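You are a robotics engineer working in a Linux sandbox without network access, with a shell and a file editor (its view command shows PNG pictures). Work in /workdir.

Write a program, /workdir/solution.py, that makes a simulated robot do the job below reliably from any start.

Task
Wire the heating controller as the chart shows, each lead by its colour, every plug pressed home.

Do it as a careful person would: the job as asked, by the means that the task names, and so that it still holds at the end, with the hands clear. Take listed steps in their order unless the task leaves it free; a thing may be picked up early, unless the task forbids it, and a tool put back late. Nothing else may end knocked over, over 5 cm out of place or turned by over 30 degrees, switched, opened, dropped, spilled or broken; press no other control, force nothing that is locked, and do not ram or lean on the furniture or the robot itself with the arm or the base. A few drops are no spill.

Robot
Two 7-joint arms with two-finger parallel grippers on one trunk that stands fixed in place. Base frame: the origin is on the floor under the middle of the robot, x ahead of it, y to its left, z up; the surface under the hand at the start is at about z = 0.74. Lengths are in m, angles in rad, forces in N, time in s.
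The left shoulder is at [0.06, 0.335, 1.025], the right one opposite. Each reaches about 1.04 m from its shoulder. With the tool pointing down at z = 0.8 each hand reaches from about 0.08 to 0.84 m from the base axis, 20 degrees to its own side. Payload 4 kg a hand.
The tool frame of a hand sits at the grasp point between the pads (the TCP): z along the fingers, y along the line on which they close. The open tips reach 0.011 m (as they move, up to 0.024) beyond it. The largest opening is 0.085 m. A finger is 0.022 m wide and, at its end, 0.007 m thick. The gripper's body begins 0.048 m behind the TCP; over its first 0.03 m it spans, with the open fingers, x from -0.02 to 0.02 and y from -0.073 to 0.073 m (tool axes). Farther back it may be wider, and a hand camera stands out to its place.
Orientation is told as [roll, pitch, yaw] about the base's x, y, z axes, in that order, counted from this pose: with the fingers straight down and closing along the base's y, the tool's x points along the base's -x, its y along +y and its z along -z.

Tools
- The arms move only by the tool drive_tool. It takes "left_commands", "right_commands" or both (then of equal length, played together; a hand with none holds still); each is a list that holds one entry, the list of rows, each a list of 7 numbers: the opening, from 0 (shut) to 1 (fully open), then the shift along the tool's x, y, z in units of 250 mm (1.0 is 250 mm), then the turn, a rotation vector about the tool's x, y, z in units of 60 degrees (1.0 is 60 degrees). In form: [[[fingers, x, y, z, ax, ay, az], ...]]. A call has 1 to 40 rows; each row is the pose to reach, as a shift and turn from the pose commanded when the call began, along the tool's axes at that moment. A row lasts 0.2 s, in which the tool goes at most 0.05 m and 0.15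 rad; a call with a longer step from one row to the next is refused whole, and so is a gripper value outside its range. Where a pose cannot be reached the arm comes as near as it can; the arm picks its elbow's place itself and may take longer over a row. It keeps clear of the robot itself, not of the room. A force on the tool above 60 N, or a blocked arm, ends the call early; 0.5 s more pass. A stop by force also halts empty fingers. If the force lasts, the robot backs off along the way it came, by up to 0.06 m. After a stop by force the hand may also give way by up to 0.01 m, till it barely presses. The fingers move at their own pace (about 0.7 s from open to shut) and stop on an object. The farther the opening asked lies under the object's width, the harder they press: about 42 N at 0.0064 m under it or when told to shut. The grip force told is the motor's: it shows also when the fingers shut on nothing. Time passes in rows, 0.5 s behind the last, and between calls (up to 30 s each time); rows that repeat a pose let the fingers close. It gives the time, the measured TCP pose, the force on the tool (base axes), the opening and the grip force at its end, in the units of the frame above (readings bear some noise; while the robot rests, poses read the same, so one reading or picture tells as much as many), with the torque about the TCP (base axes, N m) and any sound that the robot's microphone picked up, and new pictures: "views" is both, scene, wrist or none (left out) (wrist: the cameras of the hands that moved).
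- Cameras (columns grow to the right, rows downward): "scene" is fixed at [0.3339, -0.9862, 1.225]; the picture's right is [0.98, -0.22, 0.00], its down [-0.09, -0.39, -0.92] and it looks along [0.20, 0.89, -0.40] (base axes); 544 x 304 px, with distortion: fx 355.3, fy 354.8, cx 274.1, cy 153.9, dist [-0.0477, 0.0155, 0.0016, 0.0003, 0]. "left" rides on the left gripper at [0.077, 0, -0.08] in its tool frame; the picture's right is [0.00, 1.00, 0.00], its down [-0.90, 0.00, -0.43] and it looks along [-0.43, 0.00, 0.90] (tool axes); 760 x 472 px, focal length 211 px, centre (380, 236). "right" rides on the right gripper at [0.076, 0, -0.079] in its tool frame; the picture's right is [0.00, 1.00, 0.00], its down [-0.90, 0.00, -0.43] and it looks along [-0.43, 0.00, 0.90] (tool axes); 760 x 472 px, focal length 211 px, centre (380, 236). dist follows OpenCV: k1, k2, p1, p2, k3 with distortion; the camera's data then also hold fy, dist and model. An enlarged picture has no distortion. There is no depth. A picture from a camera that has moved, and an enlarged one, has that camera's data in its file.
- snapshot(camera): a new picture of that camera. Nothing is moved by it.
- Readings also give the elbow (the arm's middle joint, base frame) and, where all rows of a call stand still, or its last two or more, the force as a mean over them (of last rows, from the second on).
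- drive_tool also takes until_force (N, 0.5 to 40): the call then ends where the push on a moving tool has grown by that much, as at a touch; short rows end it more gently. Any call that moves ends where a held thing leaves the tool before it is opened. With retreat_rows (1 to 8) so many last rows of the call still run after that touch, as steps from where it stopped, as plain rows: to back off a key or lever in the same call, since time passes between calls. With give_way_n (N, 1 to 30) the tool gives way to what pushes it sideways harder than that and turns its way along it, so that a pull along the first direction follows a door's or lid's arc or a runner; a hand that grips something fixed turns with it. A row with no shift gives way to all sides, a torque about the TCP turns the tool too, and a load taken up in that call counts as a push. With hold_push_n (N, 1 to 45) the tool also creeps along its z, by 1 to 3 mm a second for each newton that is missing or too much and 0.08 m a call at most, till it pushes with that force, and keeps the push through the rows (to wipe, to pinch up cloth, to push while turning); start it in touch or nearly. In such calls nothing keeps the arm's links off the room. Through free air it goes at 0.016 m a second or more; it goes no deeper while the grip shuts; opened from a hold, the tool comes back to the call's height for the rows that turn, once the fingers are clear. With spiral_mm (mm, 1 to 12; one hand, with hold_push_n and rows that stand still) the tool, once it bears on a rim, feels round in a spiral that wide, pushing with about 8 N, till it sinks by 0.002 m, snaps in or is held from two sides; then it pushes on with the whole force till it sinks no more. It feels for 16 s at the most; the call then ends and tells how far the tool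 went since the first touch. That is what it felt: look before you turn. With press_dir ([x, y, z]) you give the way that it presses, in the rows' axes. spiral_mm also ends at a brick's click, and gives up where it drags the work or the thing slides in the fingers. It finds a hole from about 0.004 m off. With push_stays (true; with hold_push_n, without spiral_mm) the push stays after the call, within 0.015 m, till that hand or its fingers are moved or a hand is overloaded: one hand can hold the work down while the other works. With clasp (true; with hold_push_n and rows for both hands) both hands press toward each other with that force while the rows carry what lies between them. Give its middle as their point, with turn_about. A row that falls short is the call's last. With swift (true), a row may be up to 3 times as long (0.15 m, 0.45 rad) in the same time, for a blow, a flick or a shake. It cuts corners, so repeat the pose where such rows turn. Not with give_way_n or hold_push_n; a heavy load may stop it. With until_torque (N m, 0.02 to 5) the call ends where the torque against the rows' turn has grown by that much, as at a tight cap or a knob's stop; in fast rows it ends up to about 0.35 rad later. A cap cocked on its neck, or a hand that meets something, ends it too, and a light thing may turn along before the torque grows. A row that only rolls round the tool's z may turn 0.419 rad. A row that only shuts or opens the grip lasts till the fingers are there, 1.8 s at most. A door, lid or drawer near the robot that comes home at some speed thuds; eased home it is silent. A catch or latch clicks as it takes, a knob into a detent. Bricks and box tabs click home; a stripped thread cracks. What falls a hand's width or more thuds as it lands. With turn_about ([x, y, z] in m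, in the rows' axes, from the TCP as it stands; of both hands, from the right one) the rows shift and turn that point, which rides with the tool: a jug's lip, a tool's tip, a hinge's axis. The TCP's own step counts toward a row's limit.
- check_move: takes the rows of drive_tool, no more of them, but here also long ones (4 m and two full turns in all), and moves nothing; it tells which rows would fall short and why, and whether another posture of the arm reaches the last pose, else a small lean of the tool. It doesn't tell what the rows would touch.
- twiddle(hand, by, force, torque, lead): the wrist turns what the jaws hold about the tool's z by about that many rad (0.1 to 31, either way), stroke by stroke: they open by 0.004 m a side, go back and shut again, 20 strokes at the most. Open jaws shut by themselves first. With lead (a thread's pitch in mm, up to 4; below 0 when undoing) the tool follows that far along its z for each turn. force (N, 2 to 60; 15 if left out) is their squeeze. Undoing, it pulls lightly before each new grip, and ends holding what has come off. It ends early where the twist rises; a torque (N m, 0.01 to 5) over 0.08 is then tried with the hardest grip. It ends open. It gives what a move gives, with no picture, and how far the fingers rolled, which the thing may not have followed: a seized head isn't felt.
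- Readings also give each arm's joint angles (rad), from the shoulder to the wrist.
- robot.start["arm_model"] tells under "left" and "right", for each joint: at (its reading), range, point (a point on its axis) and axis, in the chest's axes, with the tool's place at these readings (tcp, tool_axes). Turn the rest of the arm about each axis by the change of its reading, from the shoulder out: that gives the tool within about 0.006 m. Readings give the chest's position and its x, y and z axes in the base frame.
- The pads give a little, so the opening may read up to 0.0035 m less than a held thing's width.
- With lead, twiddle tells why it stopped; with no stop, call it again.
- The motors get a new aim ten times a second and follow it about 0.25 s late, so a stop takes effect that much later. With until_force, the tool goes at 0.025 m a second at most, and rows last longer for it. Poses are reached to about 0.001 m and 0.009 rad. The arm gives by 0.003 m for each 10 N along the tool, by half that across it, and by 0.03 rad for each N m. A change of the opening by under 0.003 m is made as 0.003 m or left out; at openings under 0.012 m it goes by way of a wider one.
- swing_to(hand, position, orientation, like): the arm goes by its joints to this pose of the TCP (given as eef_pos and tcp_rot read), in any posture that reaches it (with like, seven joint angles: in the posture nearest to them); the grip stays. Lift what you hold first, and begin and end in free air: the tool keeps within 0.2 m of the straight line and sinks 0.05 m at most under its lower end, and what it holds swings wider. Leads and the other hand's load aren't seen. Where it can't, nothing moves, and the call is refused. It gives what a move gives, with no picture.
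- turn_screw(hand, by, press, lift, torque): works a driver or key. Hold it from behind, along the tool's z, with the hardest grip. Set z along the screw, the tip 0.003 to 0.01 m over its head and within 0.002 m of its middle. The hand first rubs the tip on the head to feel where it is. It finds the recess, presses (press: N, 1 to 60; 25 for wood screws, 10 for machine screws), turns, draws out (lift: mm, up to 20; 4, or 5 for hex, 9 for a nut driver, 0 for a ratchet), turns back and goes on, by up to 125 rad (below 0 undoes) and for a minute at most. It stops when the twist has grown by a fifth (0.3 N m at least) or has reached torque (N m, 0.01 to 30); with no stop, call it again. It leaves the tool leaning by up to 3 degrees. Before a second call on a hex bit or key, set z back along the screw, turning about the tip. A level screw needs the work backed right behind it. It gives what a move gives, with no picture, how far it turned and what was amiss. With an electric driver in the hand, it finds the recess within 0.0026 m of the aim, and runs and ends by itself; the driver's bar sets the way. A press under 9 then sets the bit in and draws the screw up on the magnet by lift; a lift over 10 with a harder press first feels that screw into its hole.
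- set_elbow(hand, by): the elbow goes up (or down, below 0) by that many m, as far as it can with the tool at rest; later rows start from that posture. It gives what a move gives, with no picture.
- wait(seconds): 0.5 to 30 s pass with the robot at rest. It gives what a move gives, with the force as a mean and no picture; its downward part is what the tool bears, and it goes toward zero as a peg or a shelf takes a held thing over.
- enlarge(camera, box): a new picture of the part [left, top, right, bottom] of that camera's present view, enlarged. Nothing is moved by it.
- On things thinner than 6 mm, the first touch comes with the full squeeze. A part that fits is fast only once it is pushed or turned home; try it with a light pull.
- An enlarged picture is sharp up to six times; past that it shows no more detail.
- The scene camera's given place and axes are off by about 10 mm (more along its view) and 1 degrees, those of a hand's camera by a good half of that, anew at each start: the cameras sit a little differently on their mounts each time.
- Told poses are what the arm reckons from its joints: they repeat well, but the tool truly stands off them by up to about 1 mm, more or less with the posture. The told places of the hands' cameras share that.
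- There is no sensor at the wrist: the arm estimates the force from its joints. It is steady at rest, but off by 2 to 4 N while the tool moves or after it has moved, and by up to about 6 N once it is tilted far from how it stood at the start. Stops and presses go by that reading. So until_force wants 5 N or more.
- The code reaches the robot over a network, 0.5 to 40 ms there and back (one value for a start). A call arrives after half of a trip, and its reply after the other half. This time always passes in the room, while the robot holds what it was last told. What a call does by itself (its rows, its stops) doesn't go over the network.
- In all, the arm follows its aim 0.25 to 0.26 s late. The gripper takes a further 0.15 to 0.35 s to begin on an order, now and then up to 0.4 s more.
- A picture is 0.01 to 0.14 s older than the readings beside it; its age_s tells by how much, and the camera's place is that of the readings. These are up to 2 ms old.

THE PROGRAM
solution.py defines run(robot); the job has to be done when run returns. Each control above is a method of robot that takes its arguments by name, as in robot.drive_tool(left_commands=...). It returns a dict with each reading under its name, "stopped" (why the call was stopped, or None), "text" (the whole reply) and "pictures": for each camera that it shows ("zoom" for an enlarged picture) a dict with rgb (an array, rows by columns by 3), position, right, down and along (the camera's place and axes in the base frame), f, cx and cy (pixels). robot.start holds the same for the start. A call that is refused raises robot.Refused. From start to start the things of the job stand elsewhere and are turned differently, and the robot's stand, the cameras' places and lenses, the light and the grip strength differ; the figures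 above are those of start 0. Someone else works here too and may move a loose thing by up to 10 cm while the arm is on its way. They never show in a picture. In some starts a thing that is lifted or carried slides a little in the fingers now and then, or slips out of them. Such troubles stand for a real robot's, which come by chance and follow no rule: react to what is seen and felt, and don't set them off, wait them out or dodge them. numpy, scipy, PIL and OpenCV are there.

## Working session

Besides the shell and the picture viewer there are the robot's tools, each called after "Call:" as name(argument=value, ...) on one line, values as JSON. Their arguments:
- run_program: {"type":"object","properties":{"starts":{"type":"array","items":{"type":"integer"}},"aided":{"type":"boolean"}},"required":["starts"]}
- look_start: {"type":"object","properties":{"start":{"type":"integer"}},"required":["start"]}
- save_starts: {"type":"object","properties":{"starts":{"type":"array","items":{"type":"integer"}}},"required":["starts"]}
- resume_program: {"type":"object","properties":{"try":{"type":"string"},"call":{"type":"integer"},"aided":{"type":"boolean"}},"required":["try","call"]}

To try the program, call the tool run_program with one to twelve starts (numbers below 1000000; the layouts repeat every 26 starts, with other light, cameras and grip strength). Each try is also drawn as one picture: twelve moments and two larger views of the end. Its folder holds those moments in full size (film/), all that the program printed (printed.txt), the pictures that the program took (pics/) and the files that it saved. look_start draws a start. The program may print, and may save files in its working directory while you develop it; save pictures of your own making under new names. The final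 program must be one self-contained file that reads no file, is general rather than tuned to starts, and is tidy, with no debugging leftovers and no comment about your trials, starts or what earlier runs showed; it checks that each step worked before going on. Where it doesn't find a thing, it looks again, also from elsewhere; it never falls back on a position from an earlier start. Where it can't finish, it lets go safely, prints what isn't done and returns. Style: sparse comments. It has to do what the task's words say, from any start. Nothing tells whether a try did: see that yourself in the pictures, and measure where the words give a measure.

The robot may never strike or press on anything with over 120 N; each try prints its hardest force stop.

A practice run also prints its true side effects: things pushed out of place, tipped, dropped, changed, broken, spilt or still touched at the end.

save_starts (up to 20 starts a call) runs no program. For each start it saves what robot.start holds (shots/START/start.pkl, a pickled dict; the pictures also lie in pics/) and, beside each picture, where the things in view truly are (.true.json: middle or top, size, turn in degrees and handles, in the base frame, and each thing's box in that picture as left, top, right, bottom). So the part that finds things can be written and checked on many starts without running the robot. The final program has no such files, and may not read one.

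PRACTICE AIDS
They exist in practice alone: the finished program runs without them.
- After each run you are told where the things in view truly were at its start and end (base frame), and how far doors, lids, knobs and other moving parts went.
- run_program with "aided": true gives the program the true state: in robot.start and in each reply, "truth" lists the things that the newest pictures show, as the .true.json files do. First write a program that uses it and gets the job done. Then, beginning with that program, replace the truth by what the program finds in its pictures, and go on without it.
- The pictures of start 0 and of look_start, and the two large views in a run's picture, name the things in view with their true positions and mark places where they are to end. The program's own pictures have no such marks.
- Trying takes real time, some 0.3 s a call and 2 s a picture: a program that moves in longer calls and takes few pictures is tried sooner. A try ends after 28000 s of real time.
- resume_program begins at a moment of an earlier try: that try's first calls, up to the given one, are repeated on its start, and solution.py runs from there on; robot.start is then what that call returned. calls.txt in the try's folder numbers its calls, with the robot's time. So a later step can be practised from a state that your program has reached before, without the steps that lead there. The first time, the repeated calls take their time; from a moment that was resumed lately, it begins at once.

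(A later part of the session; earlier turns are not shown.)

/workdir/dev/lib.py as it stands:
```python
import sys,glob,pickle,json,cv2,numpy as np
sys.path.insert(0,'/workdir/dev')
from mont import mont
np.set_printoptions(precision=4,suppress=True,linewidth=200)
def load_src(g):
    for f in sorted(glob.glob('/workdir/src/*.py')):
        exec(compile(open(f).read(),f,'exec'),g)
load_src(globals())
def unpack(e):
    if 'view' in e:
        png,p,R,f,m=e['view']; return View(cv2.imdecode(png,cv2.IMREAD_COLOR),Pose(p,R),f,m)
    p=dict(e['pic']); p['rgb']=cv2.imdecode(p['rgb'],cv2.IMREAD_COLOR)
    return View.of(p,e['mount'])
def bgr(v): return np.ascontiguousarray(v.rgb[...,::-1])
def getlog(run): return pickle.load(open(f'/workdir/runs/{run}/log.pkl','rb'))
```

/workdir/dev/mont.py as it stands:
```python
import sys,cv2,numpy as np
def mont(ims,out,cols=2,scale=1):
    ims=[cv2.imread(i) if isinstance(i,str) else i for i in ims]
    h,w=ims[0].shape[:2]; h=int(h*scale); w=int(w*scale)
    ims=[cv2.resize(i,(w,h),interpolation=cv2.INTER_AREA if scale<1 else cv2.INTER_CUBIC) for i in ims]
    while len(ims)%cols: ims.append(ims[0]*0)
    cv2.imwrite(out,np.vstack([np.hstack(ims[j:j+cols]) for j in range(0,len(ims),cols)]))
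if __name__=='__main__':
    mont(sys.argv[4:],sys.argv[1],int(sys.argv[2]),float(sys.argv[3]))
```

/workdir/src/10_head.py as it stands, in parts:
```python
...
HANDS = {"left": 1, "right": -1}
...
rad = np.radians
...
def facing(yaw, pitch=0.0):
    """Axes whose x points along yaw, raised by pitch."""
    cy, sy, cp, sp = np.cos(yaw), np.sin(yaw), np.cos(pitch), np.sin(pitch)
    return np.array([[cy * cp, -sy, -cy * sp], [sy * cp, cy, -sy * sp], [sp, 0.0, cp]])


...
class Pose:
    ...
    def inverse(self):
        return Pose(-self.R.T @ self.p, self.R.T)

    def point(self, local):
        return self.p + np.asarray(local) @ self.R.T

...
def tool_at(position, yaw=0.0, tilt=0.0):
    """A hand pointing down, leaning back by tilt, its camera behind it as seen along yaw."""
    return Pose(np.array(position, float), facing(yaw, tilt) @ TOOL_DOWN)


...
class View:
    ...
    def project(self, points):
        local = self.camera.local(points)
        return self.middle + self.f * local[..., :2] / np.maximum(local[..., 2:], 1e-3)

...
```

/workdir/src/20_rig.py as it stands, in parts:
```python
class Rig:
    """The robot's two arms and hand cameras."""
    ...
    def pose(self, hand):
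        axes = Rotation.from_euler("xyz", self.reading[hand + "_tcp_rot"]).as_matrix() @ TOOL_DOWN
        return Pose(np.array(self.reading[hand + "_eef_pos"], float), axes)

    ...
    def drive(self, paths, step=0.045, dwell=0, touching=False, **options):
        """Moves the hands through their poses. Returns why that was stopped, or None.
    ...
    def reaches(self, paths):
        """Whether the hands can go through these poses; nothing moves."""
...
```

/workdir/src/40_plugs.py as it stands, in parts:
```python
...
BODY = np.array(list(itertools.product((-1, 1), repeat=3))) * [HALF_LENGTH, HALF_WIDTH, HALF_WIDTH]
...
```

View /workdir/tmp/a.png

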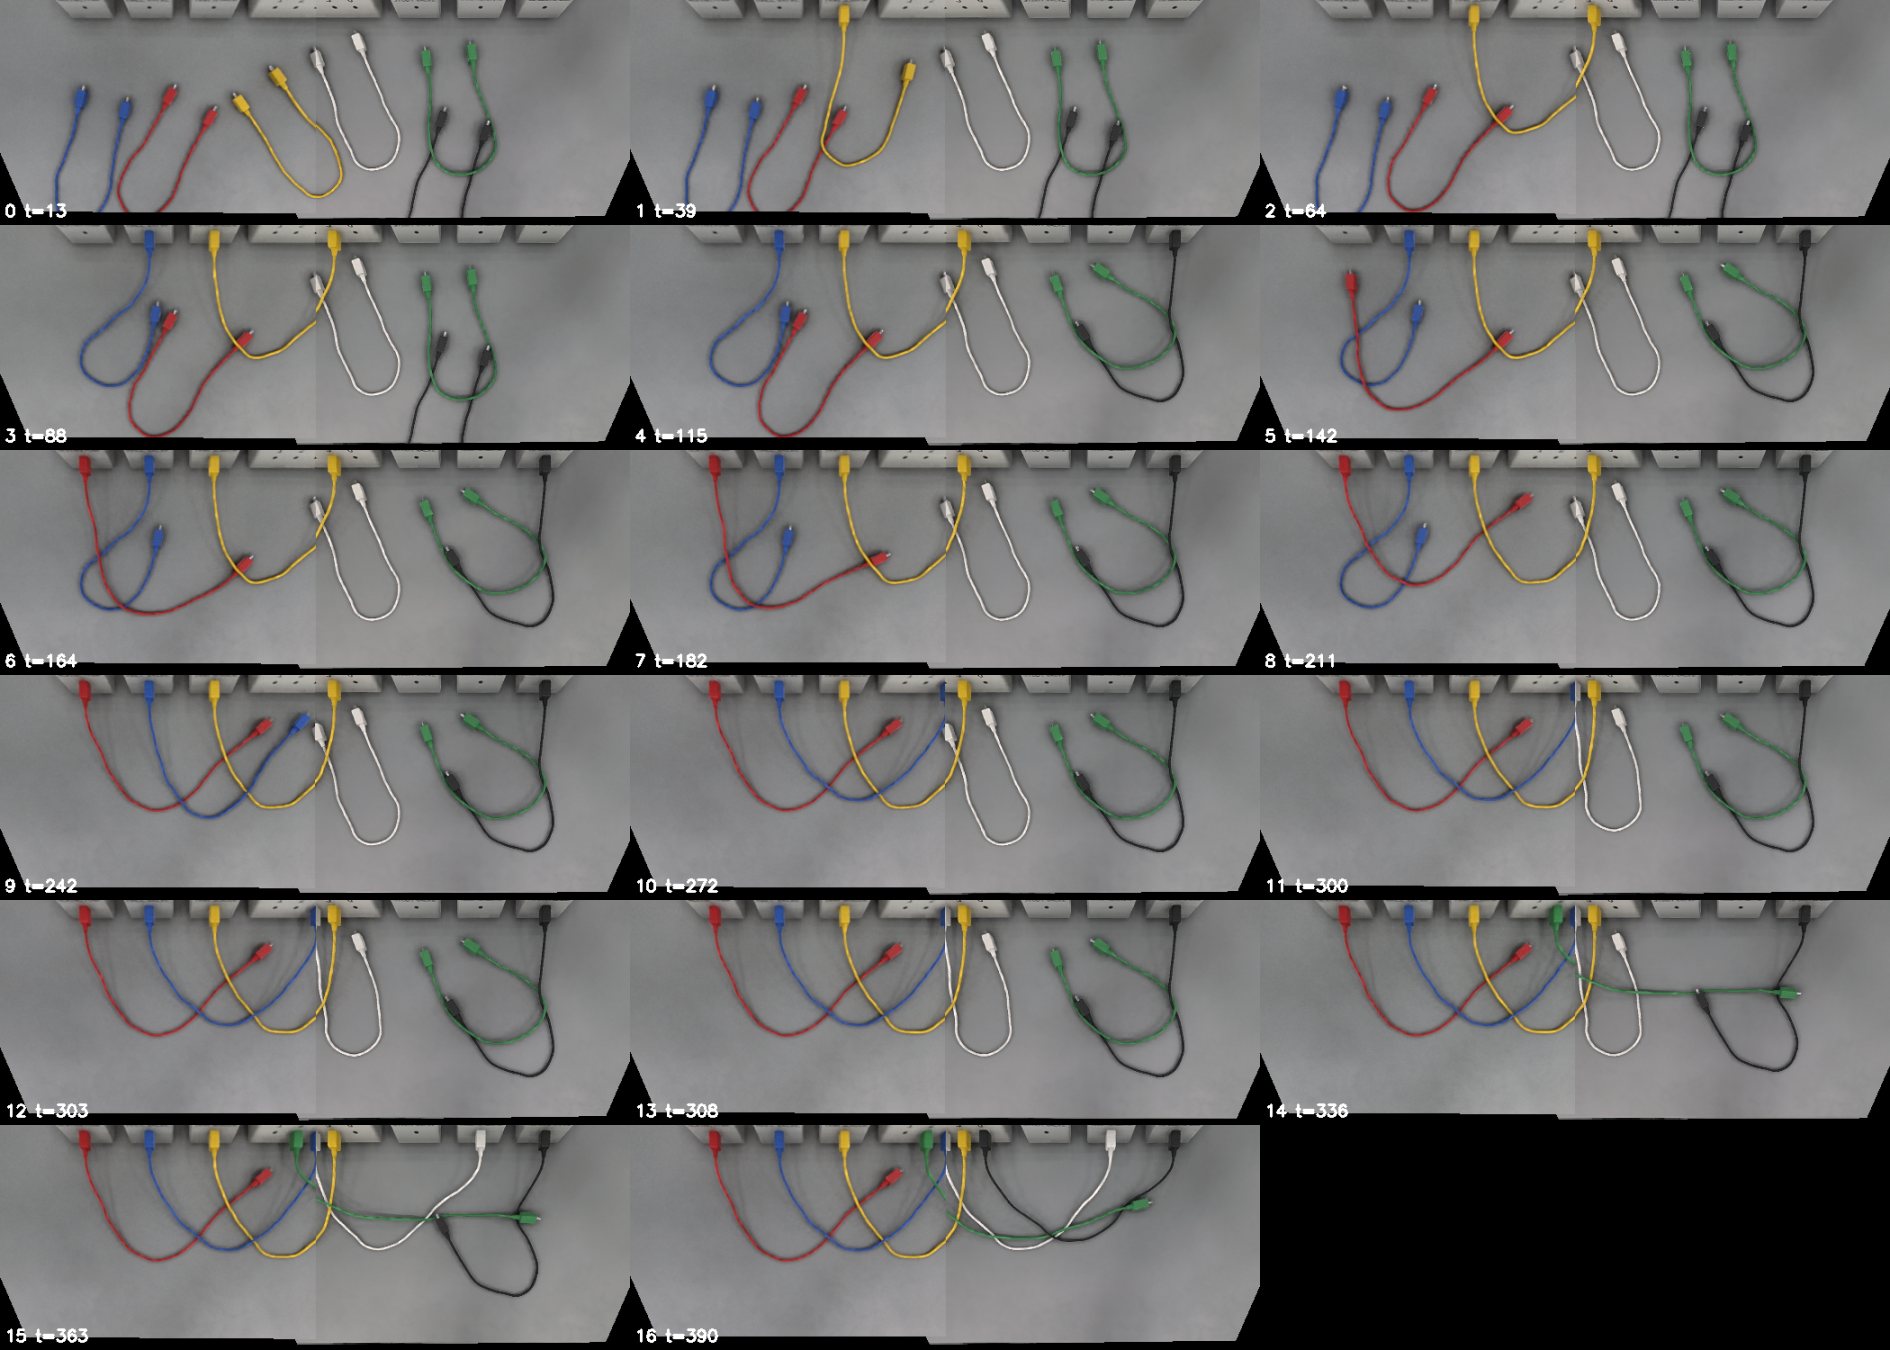

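View /workdir/tmp/b.png

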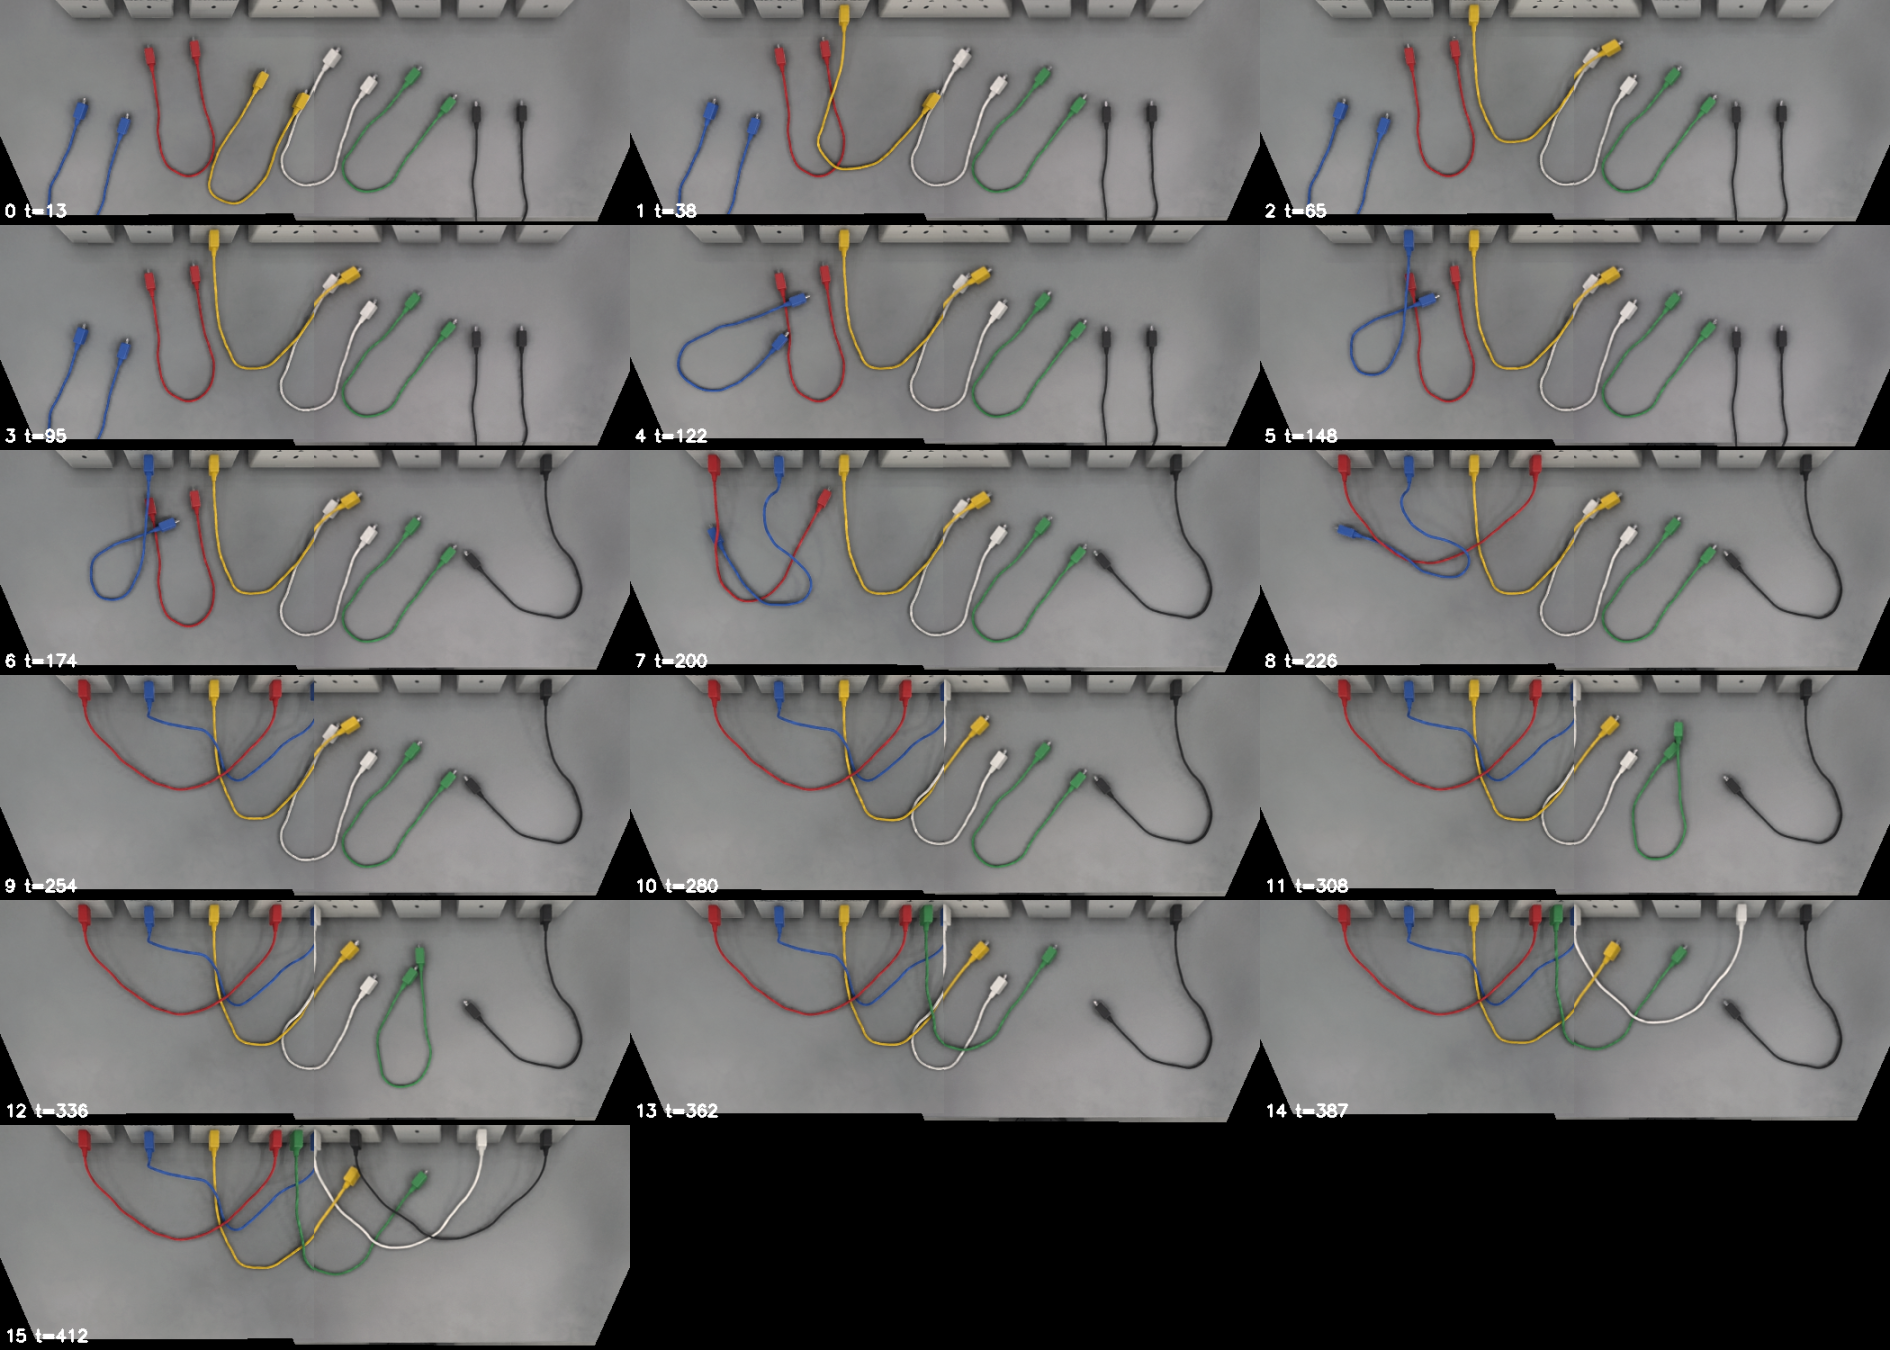

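```bash
cd /workdir && python -c "
import pickle,json
s=pickle.load(open('shots/0/start.pkl','rb'))
print(list(s))
for h in ('left','right'):
    m=s['arm_model'][h]
    print(h,json.dumps(m,default=lambda a:a.tolist())[:1500])
"; grep -h -o "would fall short.\{0,500\}" runs/00*/printed.txt | head -3
```

```text
['stopped', 'text', 'time', 'left_eef_pos', 'left_tcp_rot', 'left_wrist_force', 'left_ft_torque', 'left_width', 'left_finger_force', 'left_joint angles', 'left_elbow', 'right_eef_pos', 'right_tcp_rot', 'right_wrist_force', 'right_ft_torque', 'right_width', 'right_finger_force', 'right_joint angles', 'right_elbow', 'chest position', 'chest axes', 'pictures', 'arm_model']
left {"at": [0.04643, 0.57735, -0.64438, 1.25873, 0.33894, 1.41092, 2.47872], "range": [[-3.05433, 3.05433], [-2.19911, 2.19911], [-3.05433, 3.05433], [0.03491, 2.53073], [-3.05433, 3.05433], [-2.04204, 2.04204], [-3.05433, 3.05433]], "point": [[0.06, 0.33, -0.1284], [0.0603, 0.3354, 0.0], [0.1753, 0.3364, 0.1763], [0.2865, 0.3261, 0.3546], [0.4452, 0.1943, 0.3238], [0.5274, 0.1298, 0.3071], [0.5275, 0.1295, 0.1396]], "axis": [[0.0, 0.0, -1.0], [0.0465, 0.9989, 0.0], [0.5452, -0.0254, 0.8379], [0.54, 0.7752, -0.3279], [0.7777, -0.6085, -0.158], [0.6163, 0.7875, 0.0004], [0.0013, -0.0004, -1.0]], "slides": [false, false, false, false, false, false, false], "tcp": [0.5277, 0.1295, -0.0024], "tool_axes": [[-1.0, 0.0012, -0.0013], [0.0012, 1.0, -0.0004], [0.0013, -0.0004, -1.0]]}
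right {"at": [-0.6147, 0.57631, -1.25699, 1.56434, 0.55327, 1.40656, 2.45341], "range": [[-3.05433, 3.05433], [-2.19911, 2.19911], [-3.05433, 3.05433], [0.03491, 2.53073], [-3.05433, 3.05433], [-2.04204, 2.04204], [-3.05433, 3.05433]], "point": [[0.06, -0.33, -0.1284], [0.0569, -0.3344, 0.0], [0.1469, -0.4057, 0.1764], [0.2375, -0.4673, 0.3561], [0.3935, -0.3324, 0.3254], [0.4742, -0.2659, 0.3082], [0.4742, -0.2658, 0.1407]], "axis": [[0.0, 0.0, 1.0], [0.5767, 0.8169, 0.0], [-0.4452, 0.3143, -0.8385], [-0.4734, 0.7122, 0.5183], [-0.7629, -0.6257, 0.1629], [-0.6342, 0.7732, -0.0002], [-0.0007, -0.0003, 1.0]], "slides": [false, false, false, false, false, false, false], "tcp": [0.4743, -0.2657, -0.0013], "tool_axes": [[-1.0, 0.0012, -0.0007], [0.0012, 1.0, 0.0003], [0.0007, 0.0003, -1.0]]}
would fall short', 'truth', 'pictures']) left hand would fall short: row 10 (row 10: joint 4 at its end (1 is at the shoulder); short by 0.024 m and 0.0 rad; no clear posture reaches the last pose from here; it does with the tool turned by [-0.175, -0.192, -0.035] rad about the base axes) 0.5493290424346924
would fall short', 'truth', 'pictures']) left hand would fall short: row 10, 11 (row 10: joint 4 at its end (1 is at the shoulder); short by 0.037 m and 0.0 rad; no clear posture reaches the last pose from here; it does with the tool turned by [-0.367, -0.367, -0.07] rad about the base axes) 0.6220505237579346
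would fall short', 'truth', 'pictures']) right hand would fall short: row 10 (row 10: joint 4 at its end (1 is at the shoulder); short by 0.024 m and 0.0 rad; no clear posture reaches the last pose from here; it does with the tool turned by [0.175, -0.192, 0.035] rad about the base axes) 0.6410558223724365
```

```bash
cd /workdir && cat src/10_head.py src/20_rig.py > solution.py && cat >> solution.py <<'EOF'
def run(robot):
    np.set_printoptions(precision=2,suppress=True,linewidth=200)
    rig=Rig(robot)
    rig.drive({h:[tool_at([0.42,0.3*s,1.0])] for h,s in HANDS.items()},dwell=1)
    for h,s in HANDS.items():
        q=np.array(rig.reading[h+'_joint angles']); print(h,q)
        like=q.copy(); like[4]-=np.pi*np.sign(q[4]); like[5]*=-1; like[6]-=np.pi
        try:
            r=robot.swing_to(hand=h,position=rig.reading[h+'_eef_pos'],orientation=rig.reading[h+'_tcp_rot'],like=like.tolist())
            rig.reading.update(r); print(r['stopped'],r['time'],np.array(r[h+'_joint angles']),r[h+'_elbow'],r['text'][:200])
            rig.aim[h]=rig.pose(h)
        except robot.Refused as e: print('refused',e)
    rig.drive({'right':[tool_at([0.42,-0.52,1.0])]})
    for x,y in ((.5,.5),(.65,.45),(.5,.25),(.65,.2),(.5,0),(.65,0),(.55,-.15),(.71,-.05),(.71,-.1)):
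        print(x,y,[a for a in (-150,-120,-90,-60,-30,0,30,60,90,120) if rig.reaches({'left':[tool_at([x,y,.87],rad(a),rad(15)),tool_at([x,y,.77],rad(a),rad(15))]})])
EOF
```

```text
(no output)
```

Call:
run_program(starts=[0])

```text
start 0: the program ran to its end; ended at 30 s after 94 calls; force stops 0; side effects: none; picture: runs/012_start0/film.png
truly, at the start (base frame, m): red lead middle [0.4, 0.135, 0.743]; red lead plug middle [0.534, 0.108, 0.747], turned -119.0 degrees; red lead plug middle [0.496, 0.038, 0.747], turned -119.0 degrees; blue lead middle [0.393, 0.259, 0.743]; blue lead plug middle [0.53, 0.264, 0.747], turned -105.0 degrees; blue lead plug middle [0.51, 0.187, 0.747], turned -105.0 degrees; yellow lead middle [0.438, -0.127, 0.743]; yellow lead plug middle [0.521, -0.017, 0.747], turned -54.0 degrees; yellow lead plug middle [0.568, -0.082, 0.747], turned -54.0 degrees; green lead middle [0.477, -0.408, 0.745]; green lead plug middle [0.599, -0.349, 0.747], turned -82.0 degrees; green lead plug middle [0.61, -0.428, 0.747], turned -82.0 degrees; white lead middle [0.49, -0.238, 0.743]; white lead plug middle [0.6, -0.155, 0.747], turned -70.0 degrees; white lead plug middle [0.627, -0.23, 0.747], turned -70.0 degrees; black lead middle [0.356, -0.373, 0.742]
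truly, at the end (base frame, m): red lead middle [0.4, 0.135, 0.743]; red lead plug middle [0.534, 0.108, 0.747], turned -119.0 degrees; red lead plug middle [0.496, 0.038, 0.747], turned -119.0 degrees; blue lead middle [0.393, 0.259, 0.743]; blue lead plug middle [0.53, 0.264, 0.747], turned -105.0 degrees; blue lead plug middle [0.51, 0.187, 0.747], turned -105.0 degrees; yellow lead middle [0.438, -0.127, 0.743]; yellow lead plug middle [0.521, -0.017, 0.747], turned -54.0 degrees; yellow lead plug middle [0.568, -0.082, 0.747], turned -54.0 degrees; green lead middle [0.477, -0.408, 0.745]; green lead plug middle [0.599, -0.349, 0.747], turned -82.0 degrees; green lead plug middle [0.61, -0.428, 0.747], turned -82.0 degrees; white lead middle [0.49, -0.238, 0.743]; white lead plug middle [0.6, -0.155, 0.747], turned -70.0 degrees; white lead plug middle [0.627, -0.23, 0.747], turned -70.0 degrees; black lead middle [0.356, -0.373, 0.742]
left [-0.49  0.24 -0.69  1.8   0.17  1.16  2.88]
None 14.2 [-0.48  0.24 -0.69  1.8  -2.98 -1.16 -0.26] [0.142, 0.38, 1.435] time: 14.2
left_eef_pos: [0.4197, 0.3, 0.9998]
left_tcp_rot: [-0.002, -0.002, -0.002]
left_wrist_force: [0.5, -1.1, 1.8]
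left_ft_torque: [0.11, 0.03, -0.02]
left_width: 0.0851
left_finger_force: 0.0
l
right [-0.85  0.5  -1.36  1.79  0.51  1.28  2.5 ]
None 26.4 [-0.84  0.48 -1.33  1.79 -2.65 -1.26 -0.62] [0.177, -0.4771, 1.4008] time: 26.4
left_eef_pos: [0.4197, 0.3, 0.9998]
left_tcp_rot: [-0.002, -0.002, -0.002]
left_wrist_force: [1.5, -1.0, 0.7]
left_ft_torque: [0.13, 0.11, -0.05]
left_width: 0.0851
left_finger_force: 0.1
l
0.5 0.5 [-150, -120, -90, -60, -30, 0, 30, 60, 90, 120]
0.65 0.45 [-150, -120, -90, -60, -30, 0, 30, 60, 90, 120]
0.5 0.25 [-150, -120, -90, -60, -30, 0, 30, 60, 90, 120]
0.65 0.2 [-150, -120, -90, -60, -30, 0, 30, 60, 90, 120]
0.5 0 [-150, -120, -90, -60, -30, 0, 30, 60, 90, 120]
0.65 0 [-150, -120, -90, -60, -30, 0, 30, 60, 90]
0.55 -0.15 [-150, -120, -90, -60, -30, 0, 30, 60]
0.71 -0.05 [-90, -60, -30, 0, 30]
0.71 -0.1 [-60, -30, 0]
```

```bash
cd /workdir && python dev/mont.py tmp/a.png 4 0.7 runs/012_start0/film/*.png; ls runs/012_start0/film
```

```text
00_0s.png
01_0s.png
02_14s.png
03_14s.png
04_14s.png
05_14s.png
06_26s.png
07_26s.png
08_26s.png
09_26s.png
10_30s.png
11_30s.png
```

View /workdir/tmp/a.png

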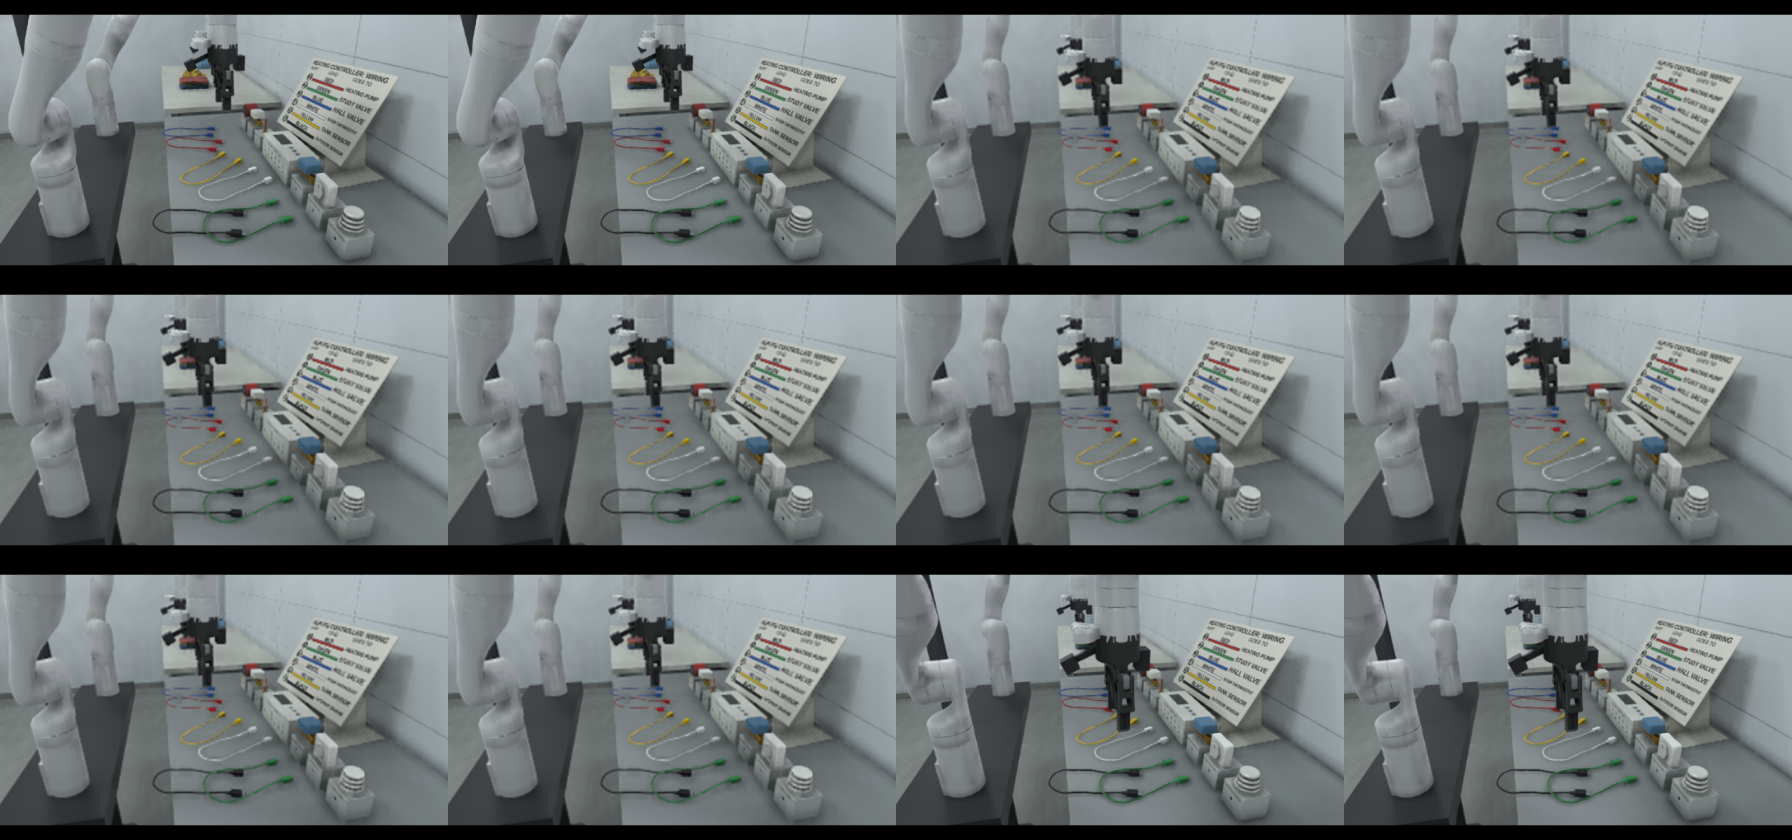

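```bash
cd /workdir && cat > tmp/ih.py <<'EOF'
import sys; sys.path.insert(0,'dev')
from lib import *
def entries(runs):
    for r in runs:
        L=getlog(r); k=0; last=None
        for i,e in enumerate(L['log']):
            if e['by']=='in_hand':
                k=k+1 if last==i-1 else 0; last=i
                yield r,i,k,e,Pose(*L['row'])
def true_held(e):
    tool=Pose(*e['tool']); nom=tool@Pose(*e['note']['held'])
    tt=[t for t in e['truth'] or [] if t['name']==e['note']['colour']+' lead plug']
    if not tt: return None
    t=min(tt,key=lambda t:np.linalg.norm(t['centre']-nom.p))
    if np.linalg.norm(t['centre']-nom.p)>0.02: return None
    P=Pose(np.array(t['centre']),facing(rad(t['yaw']+90),rad(t['tilt']-90)))
    d=nom.inverse()@P
    return np.r_[d.p*1000,np.degrees(np.arcsin(d.R[2,0])),np.degrees(d.yaw)]
if __name__=='__main__':
    line=''
    for r,i,k,e,row in entries(['011_start0','011_start2','011_start3','011_start6']):
        if k==0: print(line); line='%s %3d %-6s c%.0f'%(r[-1],i,e['note']['colour'],e['note']['clearance']*1000)
        d=true_held(e)
        line+=' | '+('-' if d is None else '%4.1f %4.1f %3.0f %2.0f'%tuple(d[[0,2,3,4]]))
    print(line)
EOF
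python tmp/ih.py
```

```text
0   3 yellow c1 |  0.4  0.5   0  1 |  0.4 -0.2   0  1 | -0.3 -0.1  -0  0 | -0.0 -0.4  -0  0
0  10 yellow c4 | -0.3  0.5  -0  0 | -0.0 -0.1  -0  0 |  0.6  0.3  -0 -0 |  0.6 -0.3  -0  0
0  17 blue   c1 | -0.5  0.5   0  0 | -0.2 -0.1   0  0 | -0.0  0.1  -0 -0 |  0.0 -0.1  -0 -0
0  24 black  c4 | - | - | - | -
0  31 red    c1 |  0.7  0.5  -0  0 |  0.8 -0.7  -0  0 |  0.5 -0.5  -0  0 |  1.1 -0.1   0 -0
0  38 red    c1 | -0.3  0.5   0  0 | -0.5 -0.5   0  0 | -0.6 -0.1  -0  0 | -0.4 -0.2  -0  1
0  48 red    c4 | -0.3  0.5   0  0 |  0.7 -0.1   0  0 |  0.1 -0.4   2  0 |  0.9 -0.5   2 -0
0  55 blue   c1 |  0.9  0.5   0  0 |  0.2 -0.2   0  0 |  0.8 -1.0   3 -0 |  0.9 -1.5   3  0
0  62 blue   c1 | -0.6  0.5  -0 -0 | -0.2 -0.2  -0 -0 | -0.3  0.2  -0  0 |  0.6 -0.2  -0 -0
0  69 white  c4 | -0.4  0.5  -0  0 | -0.7  0.1  -0  0 | -0.5 -0.5  -0  0 | -0.1 -0.4  -0  0
0  80 green  c4 |  0.3 -0.5  -0 -0 |  0.6 -0.1  -0 -0 |  0.5 -0.1  -0  0 |  0.4 -0.4  -0  0
0  87 white  c1 | -0.0  0.5   0  0 | -0.3  0.3   0  0 | -0.5 -0.2   1 -0 | -0.3 -0.3  -0  1
0  94 black  c4 | - | - | - | -
2   3 yellow c1 | -0.5  0.5  -0 -0 |  0.3 -0.3  -0 -0 | -0.1  0.3  -0  0 |  0.4 -0.4   0  0
2  10 yellow c4 | -0.5  0.5  -0 -1 | -0.3  0.3  -0  0 | -0.6 -0.3  -0  0 | -0.1 -0.4  -0 -0
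2  17 blue   c1 | -0.5  0.5  -0 -0 | -0.3  0.4  -0 -0 | -0.1  0.2   0 -1 | -0.1 -0.5  -0 -0
2  24 black  c4 | - | - | - | -
2  31 red    c1 |  0.4  0.5   0 -1 |  0.2  0.1  -0 -1 |  0.0  0.2   0  0 |  0.3 -0.1  -0 -0
2  38 red    c4 | -1.0  0.5  -2  1 | -1.0  0.7  -2  1 | -1.2  0.4  -2  1 | -1.6  0.3  -3  0
2  49 white  c4 | -1.5  0.5   0 -0 | -0.6  0.1   0 -0 | -0.8 -0.0  -0  0 | -0.6 -0.3   0  0
2  56 green  c1 | -0.1  0.5  -0 -1 |  0.2  0.1   0 -1 |  0.2  0.6   0 -0 |  0.1  0.1  -0 -0
2  63 green  c4 | -0.2  0.5  -0  2 | -0.4 -4.6 -10  3 | -0.3 -4.6 -10  3 | -0.5 -4.6 -10  2
2  70 green  c4 |  0.3  0.5  -2  0 |  1.1  0.2  -2  0 |  0.7  0.5  -2 -0 |  0.8  1.2  -2 -0
2  77 white  c1 | -0.1  0.5   1 -0 | -0.6  0.2   1 -0 | -1.4 -0.2   1  0 | -0.6  0.2   1  0
2  84 black  c4 | - | - | - | -
3   3 yellow c1 | -0.4  0.5  -0  0 | -0.4  0.5  -0  1 | -0.2  0.2  -0  0 |  0.1  0.0  -0  0
3  10 yellow c4 | -1.3  0.5  -0  0 | -0.7  0.3  -0  0 | -0.2 -0.5  -0 -0 |  0.2  0.6  -1 -0
3  17 blue   c1 |  0.7  0.5  -0 -0 | -0.1 -0.1  -0 -0 | -0.2  0.2   0  0 |  0.2 -0.0  -0  0
3  28 red    c1 | -0.8  0.5   0  1 | -1.0 -0.5   0  1 | -0.8 -0.0  -0  0 | -0.4 -0.3  -0  0
3  35 red    c4 | -1.2  0.5  -3 -1 | -0.5  0.9  -3 -1 | -1.0  1.2  -3  0 | -1.3  0.6  -3 -1
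3  42 blue   c1 |  0.9  1.5   3 -0 |  0.2  0.9   3 -0 |  0.7  0.7   3  0 |  0.7  1.4   3  0
3  49 blue   c1 | -2.5  2.5 -12  0 | -2.8  2.2 -12  0 | -1.9  2.8 -11  0 | -2.2  2.7 -12  0
3  56 white  c4 | -0.6  0.5   3  0 | -0.1  0.9   3  0 | -0.5  0.8   4  0 | -0.8  0.6   3 -0
3  63 green  c1 |  0.4  0.5  -0 -0 |  0.3  0.3  -0 -0 | -0.2 -0.4  -1  0 |  0.6 -0.5  -0  1
3  70 green  c4 |  0.8  0.5   0  0 |  0.8 -0.2  -0  0 |  0.4 -0.3  -0 -0 |  0.7 -0.6  -0 -0
3  77 white  c1 | -0.2  0.5  -0  0 | -0.3  0.5  -0  0 |  0.1 -0.5  -0 -0 |  0.8 -0.2  -0  0
3  84 black  c4 | - | - | - | -
6   3 yellow c1 | -0.2  0.5  -0  0 |  0.0 -0.2  -0  0 | -1.2  0.3  -0  0 | -0.3 -0.5  -0 -0
6  10 yellow c4 |  0.2  0.5   0  0 |  0.2  0.2   0  0 | -0.3 -0.0  -0  0 | -0.4 -0.1  -0 -0
6  17 yellow c4 | -1.6  2.5 -12 -0 | -1.5  2.4 -12 -0 | -1.8  3.0 -12 -1 | -2.2  2.5 -12 -0
6  24 blue   c1 | -0.4  0.5  -0  0 |  0.3  0.1  -0  0 | -0.8 -0.5  -0 -0 | -0.4 -0.3  -0  0
6  31 blue   c1 |  0.7  0.5   0 -0 |  0.7  0.7   0 -0 |  0.2 -0.1  -0 -0 |  0.8 -0.0  -0 -0
6  38 black  c4 | - | - | - | -
6  45 red    c1 | -1.0  0.5   1  0 | -0.6  0.3   1  0 | -1.0 -0.2   1  1 | -0.8  0.2   1  1
6  52 red    c4 | -0.8  0.5   0 -0 |  0.0  0.3   0 -0 | -0.5 -0.2  -0 -0 | -0.3 -0.8   0 -0
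6  59 blue   c1 | -1.0  0.5  -0  0 | -1.1  0.3  -0  0 | -1.6 -0.3  -1  1 | -0.9 -0.9  -0  1
6  66 white  c4 | -1.0  0.5   0 -0 | -0.6  0.0   0 -0 | -0.8 -0.1  -0 -0 | -0.2 -0.6   0  0
6  73 green  c1 |  0.2  0.5  -0  0 |  0.1  0.1  -0  0 |  0.3 -0.1  -0 -0 | -0.0 -0.3  -0  1
6  80 green  c1 | -1.8  3.5 -14 -1 | -2.2  3.8 -14 -1 | -1.5  3.9 -14  0 | -1.1  3.7 -14  0
6  87 green  c4 | -1.2  0.5   0 -0 | -0.3 -0.1   0 -0 | -1.2  0.2  -0 -0 | -0.5 -0.1  -0 -0
6  94 white  c1 | -0.5  0.5  -0  0 | -0.8 -0.5  -0  0 | -1.3  0.1   0 -0 | -0.4 -0.4  -0  0
6 101 black  c4 | - | - | - | -
```

```bash
cd /workdir && cat > tmp/ihv.py <<'EOF'
import sys; sys.path.insert(0,'dev'); sys.path.insert(0,'tmp')
from ih import *
want={('0',3),('0',24),('0',69),('0',55),('2',63),('2',84),('3',49),('3',56),('6',80),('6',94)}
ims=[]
for r,i,k,e,row in entries(['011_start0','011_start2','011_start3','011_start6']):
    if (r[-1],i-k) in want and k in(1,2):
        v=unpack(e); im=bgr(v); P=Pose(*e['tool'])@Pose(*e['note']['held'])
        for q in v.project(P.point(BODY)): cv2.circle(im,tuple(q.astype(int)),3,(255,0,255),-1)
        ims.append(im[:,190:570])
mont(ims,'tmp/a.png',5,0.85)
EOF
python tmp/ihv.py
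```

```text
(no output)
```

View /workdir/tmp/a.png

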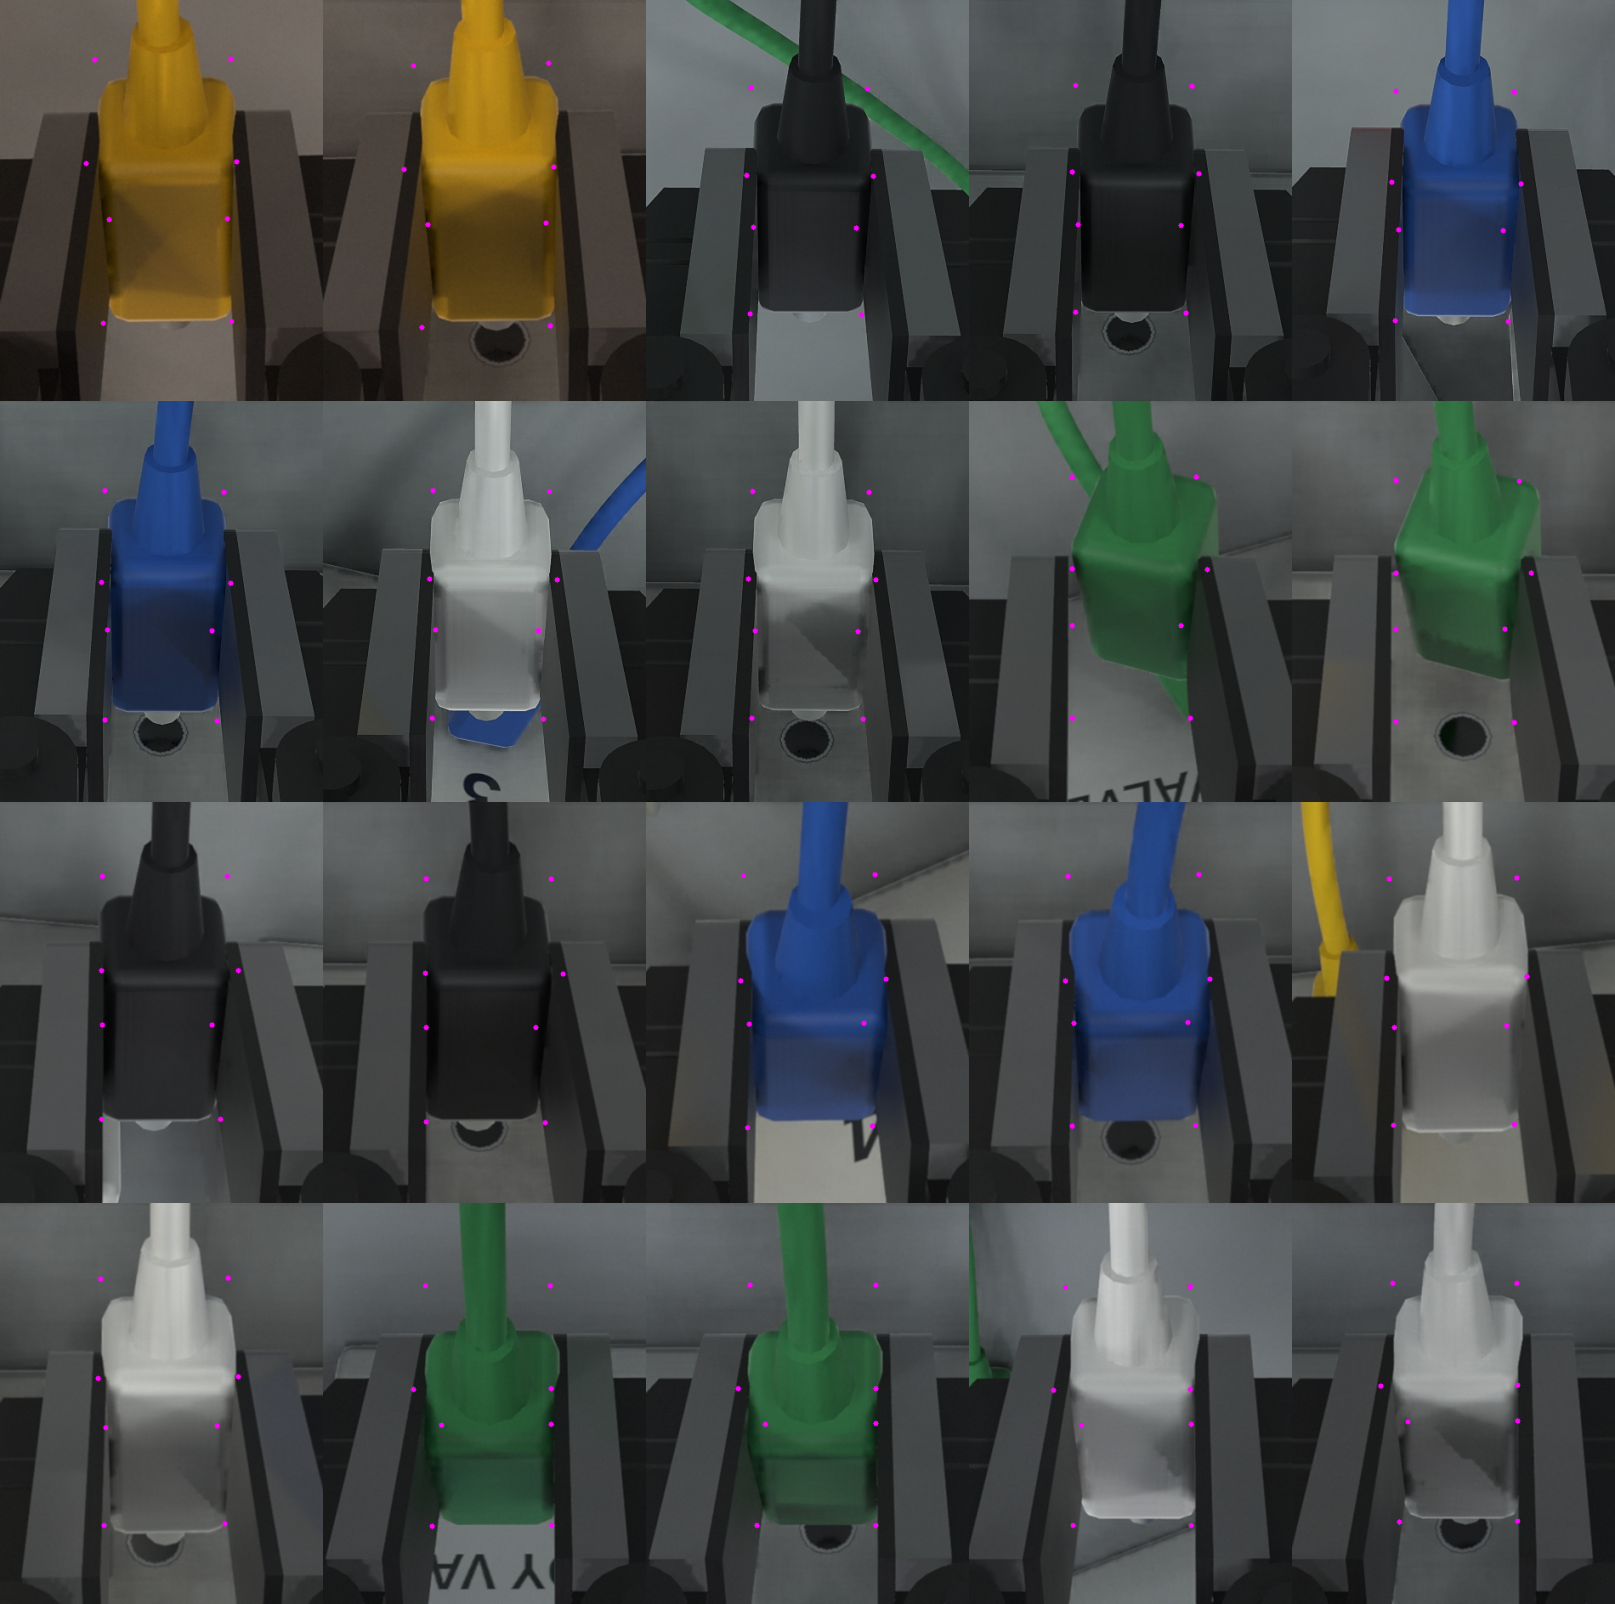

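```bash
cd /workdir && python - <<'EOF'
import sys; sys.path.insert(0,'dev')
from lib import *
for r,c,y in (('011_start2','yellow',0.185),('011_start6','blue',0.34),('011_start3','red',-0.015)):
    L=getlog(r); last=None; out=[]
    for i,e in enumerate(L['log']):
        for t in e['truth'] or []:
            if t['name']==c+' lead plug' and abs(t['centre'][1]-y)<0.01 and t['centre'][2]>0.77:
                k=(t['centre'],t['yaw'],t['tilt'])
                if k!=last: out.append((i,e['by'],e['note'].get('socket'),k))
                last=k
    print(r); [print('  ',o) for o in out]
EOF
python dev/ov.py 011_start2 :9
```

```text
011_start2
   (5, 'in_hand', 'tank sensor', ([0.647, 0.185, 0.775], -90.0, 90))
   (6, 'in_hand', 'tank sensor', ([0.661, 0.185, 0.774], -90.0, 89))
   (38, 'in_hand', 'port 1', ([0.66, 0.184, 0.773], -89.0, 92))
   (39, 'in_hand', 'port 1', ([0.659, 0.184, 0.775], -88.0, 88))
   (42, 'overview', None, ([0.659, 0.184, 0.775], -88.0, 89))
   (49, 'in_hand', 'port 4', ([0.659, 0.184, 0.774], -88.0, 89))
011_start6
   (26, 'in_hand', 'hall valve', ([0.696, 0.34, 0.774], -90.0, 90))
   (27, 'in_hand', 'hall valve', ([0.704, 0.34, 0.774], -90.0, 90))
   (32, 'in_hand', 'hall valve', ([0.549, 0.345, 0.811], -131.0, 90))
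   (33, 'in_hand', 'hall valve', ([0.697, 0.34, 0.775], -90.0, 90))
   (34, 'in_hand', 'hall valve', ([0.711, 0.34, 0.775], -91.0, 88))
   (35, 'overview', None, ([0.711, 0.34, 0.774], -91.0, 89))
   (46, 'in_hand', 'heating pump', ([0.71, 0.34, 0.776], -90.0, 85))
   (47, 'in_hand', 'heating pump', ([0.71, 0.341, 0.775], -93.0, 89))
   (48, 'in_hand', 'heating pump', ([0.71, 0.341, 0.774], -93.0, 89))
   (49, 'overview', None, ([0.708, 0.34, 0.774], -90.0, 90))
   (54, 'in_hand', 'port 1', ([0.708, 0.34, 0.774], -90.0, 91))
   (89, 'in_hand', 'port 2', ([0.708, 0.34, 0.774], -89.0, 91))
011_start3
   (37, 'in_hand', 'port 1', ([0.695, -0.018, 0.779], -90.0, 88))
   (38, 'in_hand', 'port 1', ([0.71, -0.015, 0.775], -91.0, 86))
   (39, 'overview', None, ([0.71, -0.015, 0.775], -91.0, 88))
   (42, 'in_hand', 'port 3', ([0.71, -0.015, 0.774], -91.0, 89))
   (56, 'in_hand', 'port 4', ([0.71, -0.015, 0.774], -91.0, 90))
```

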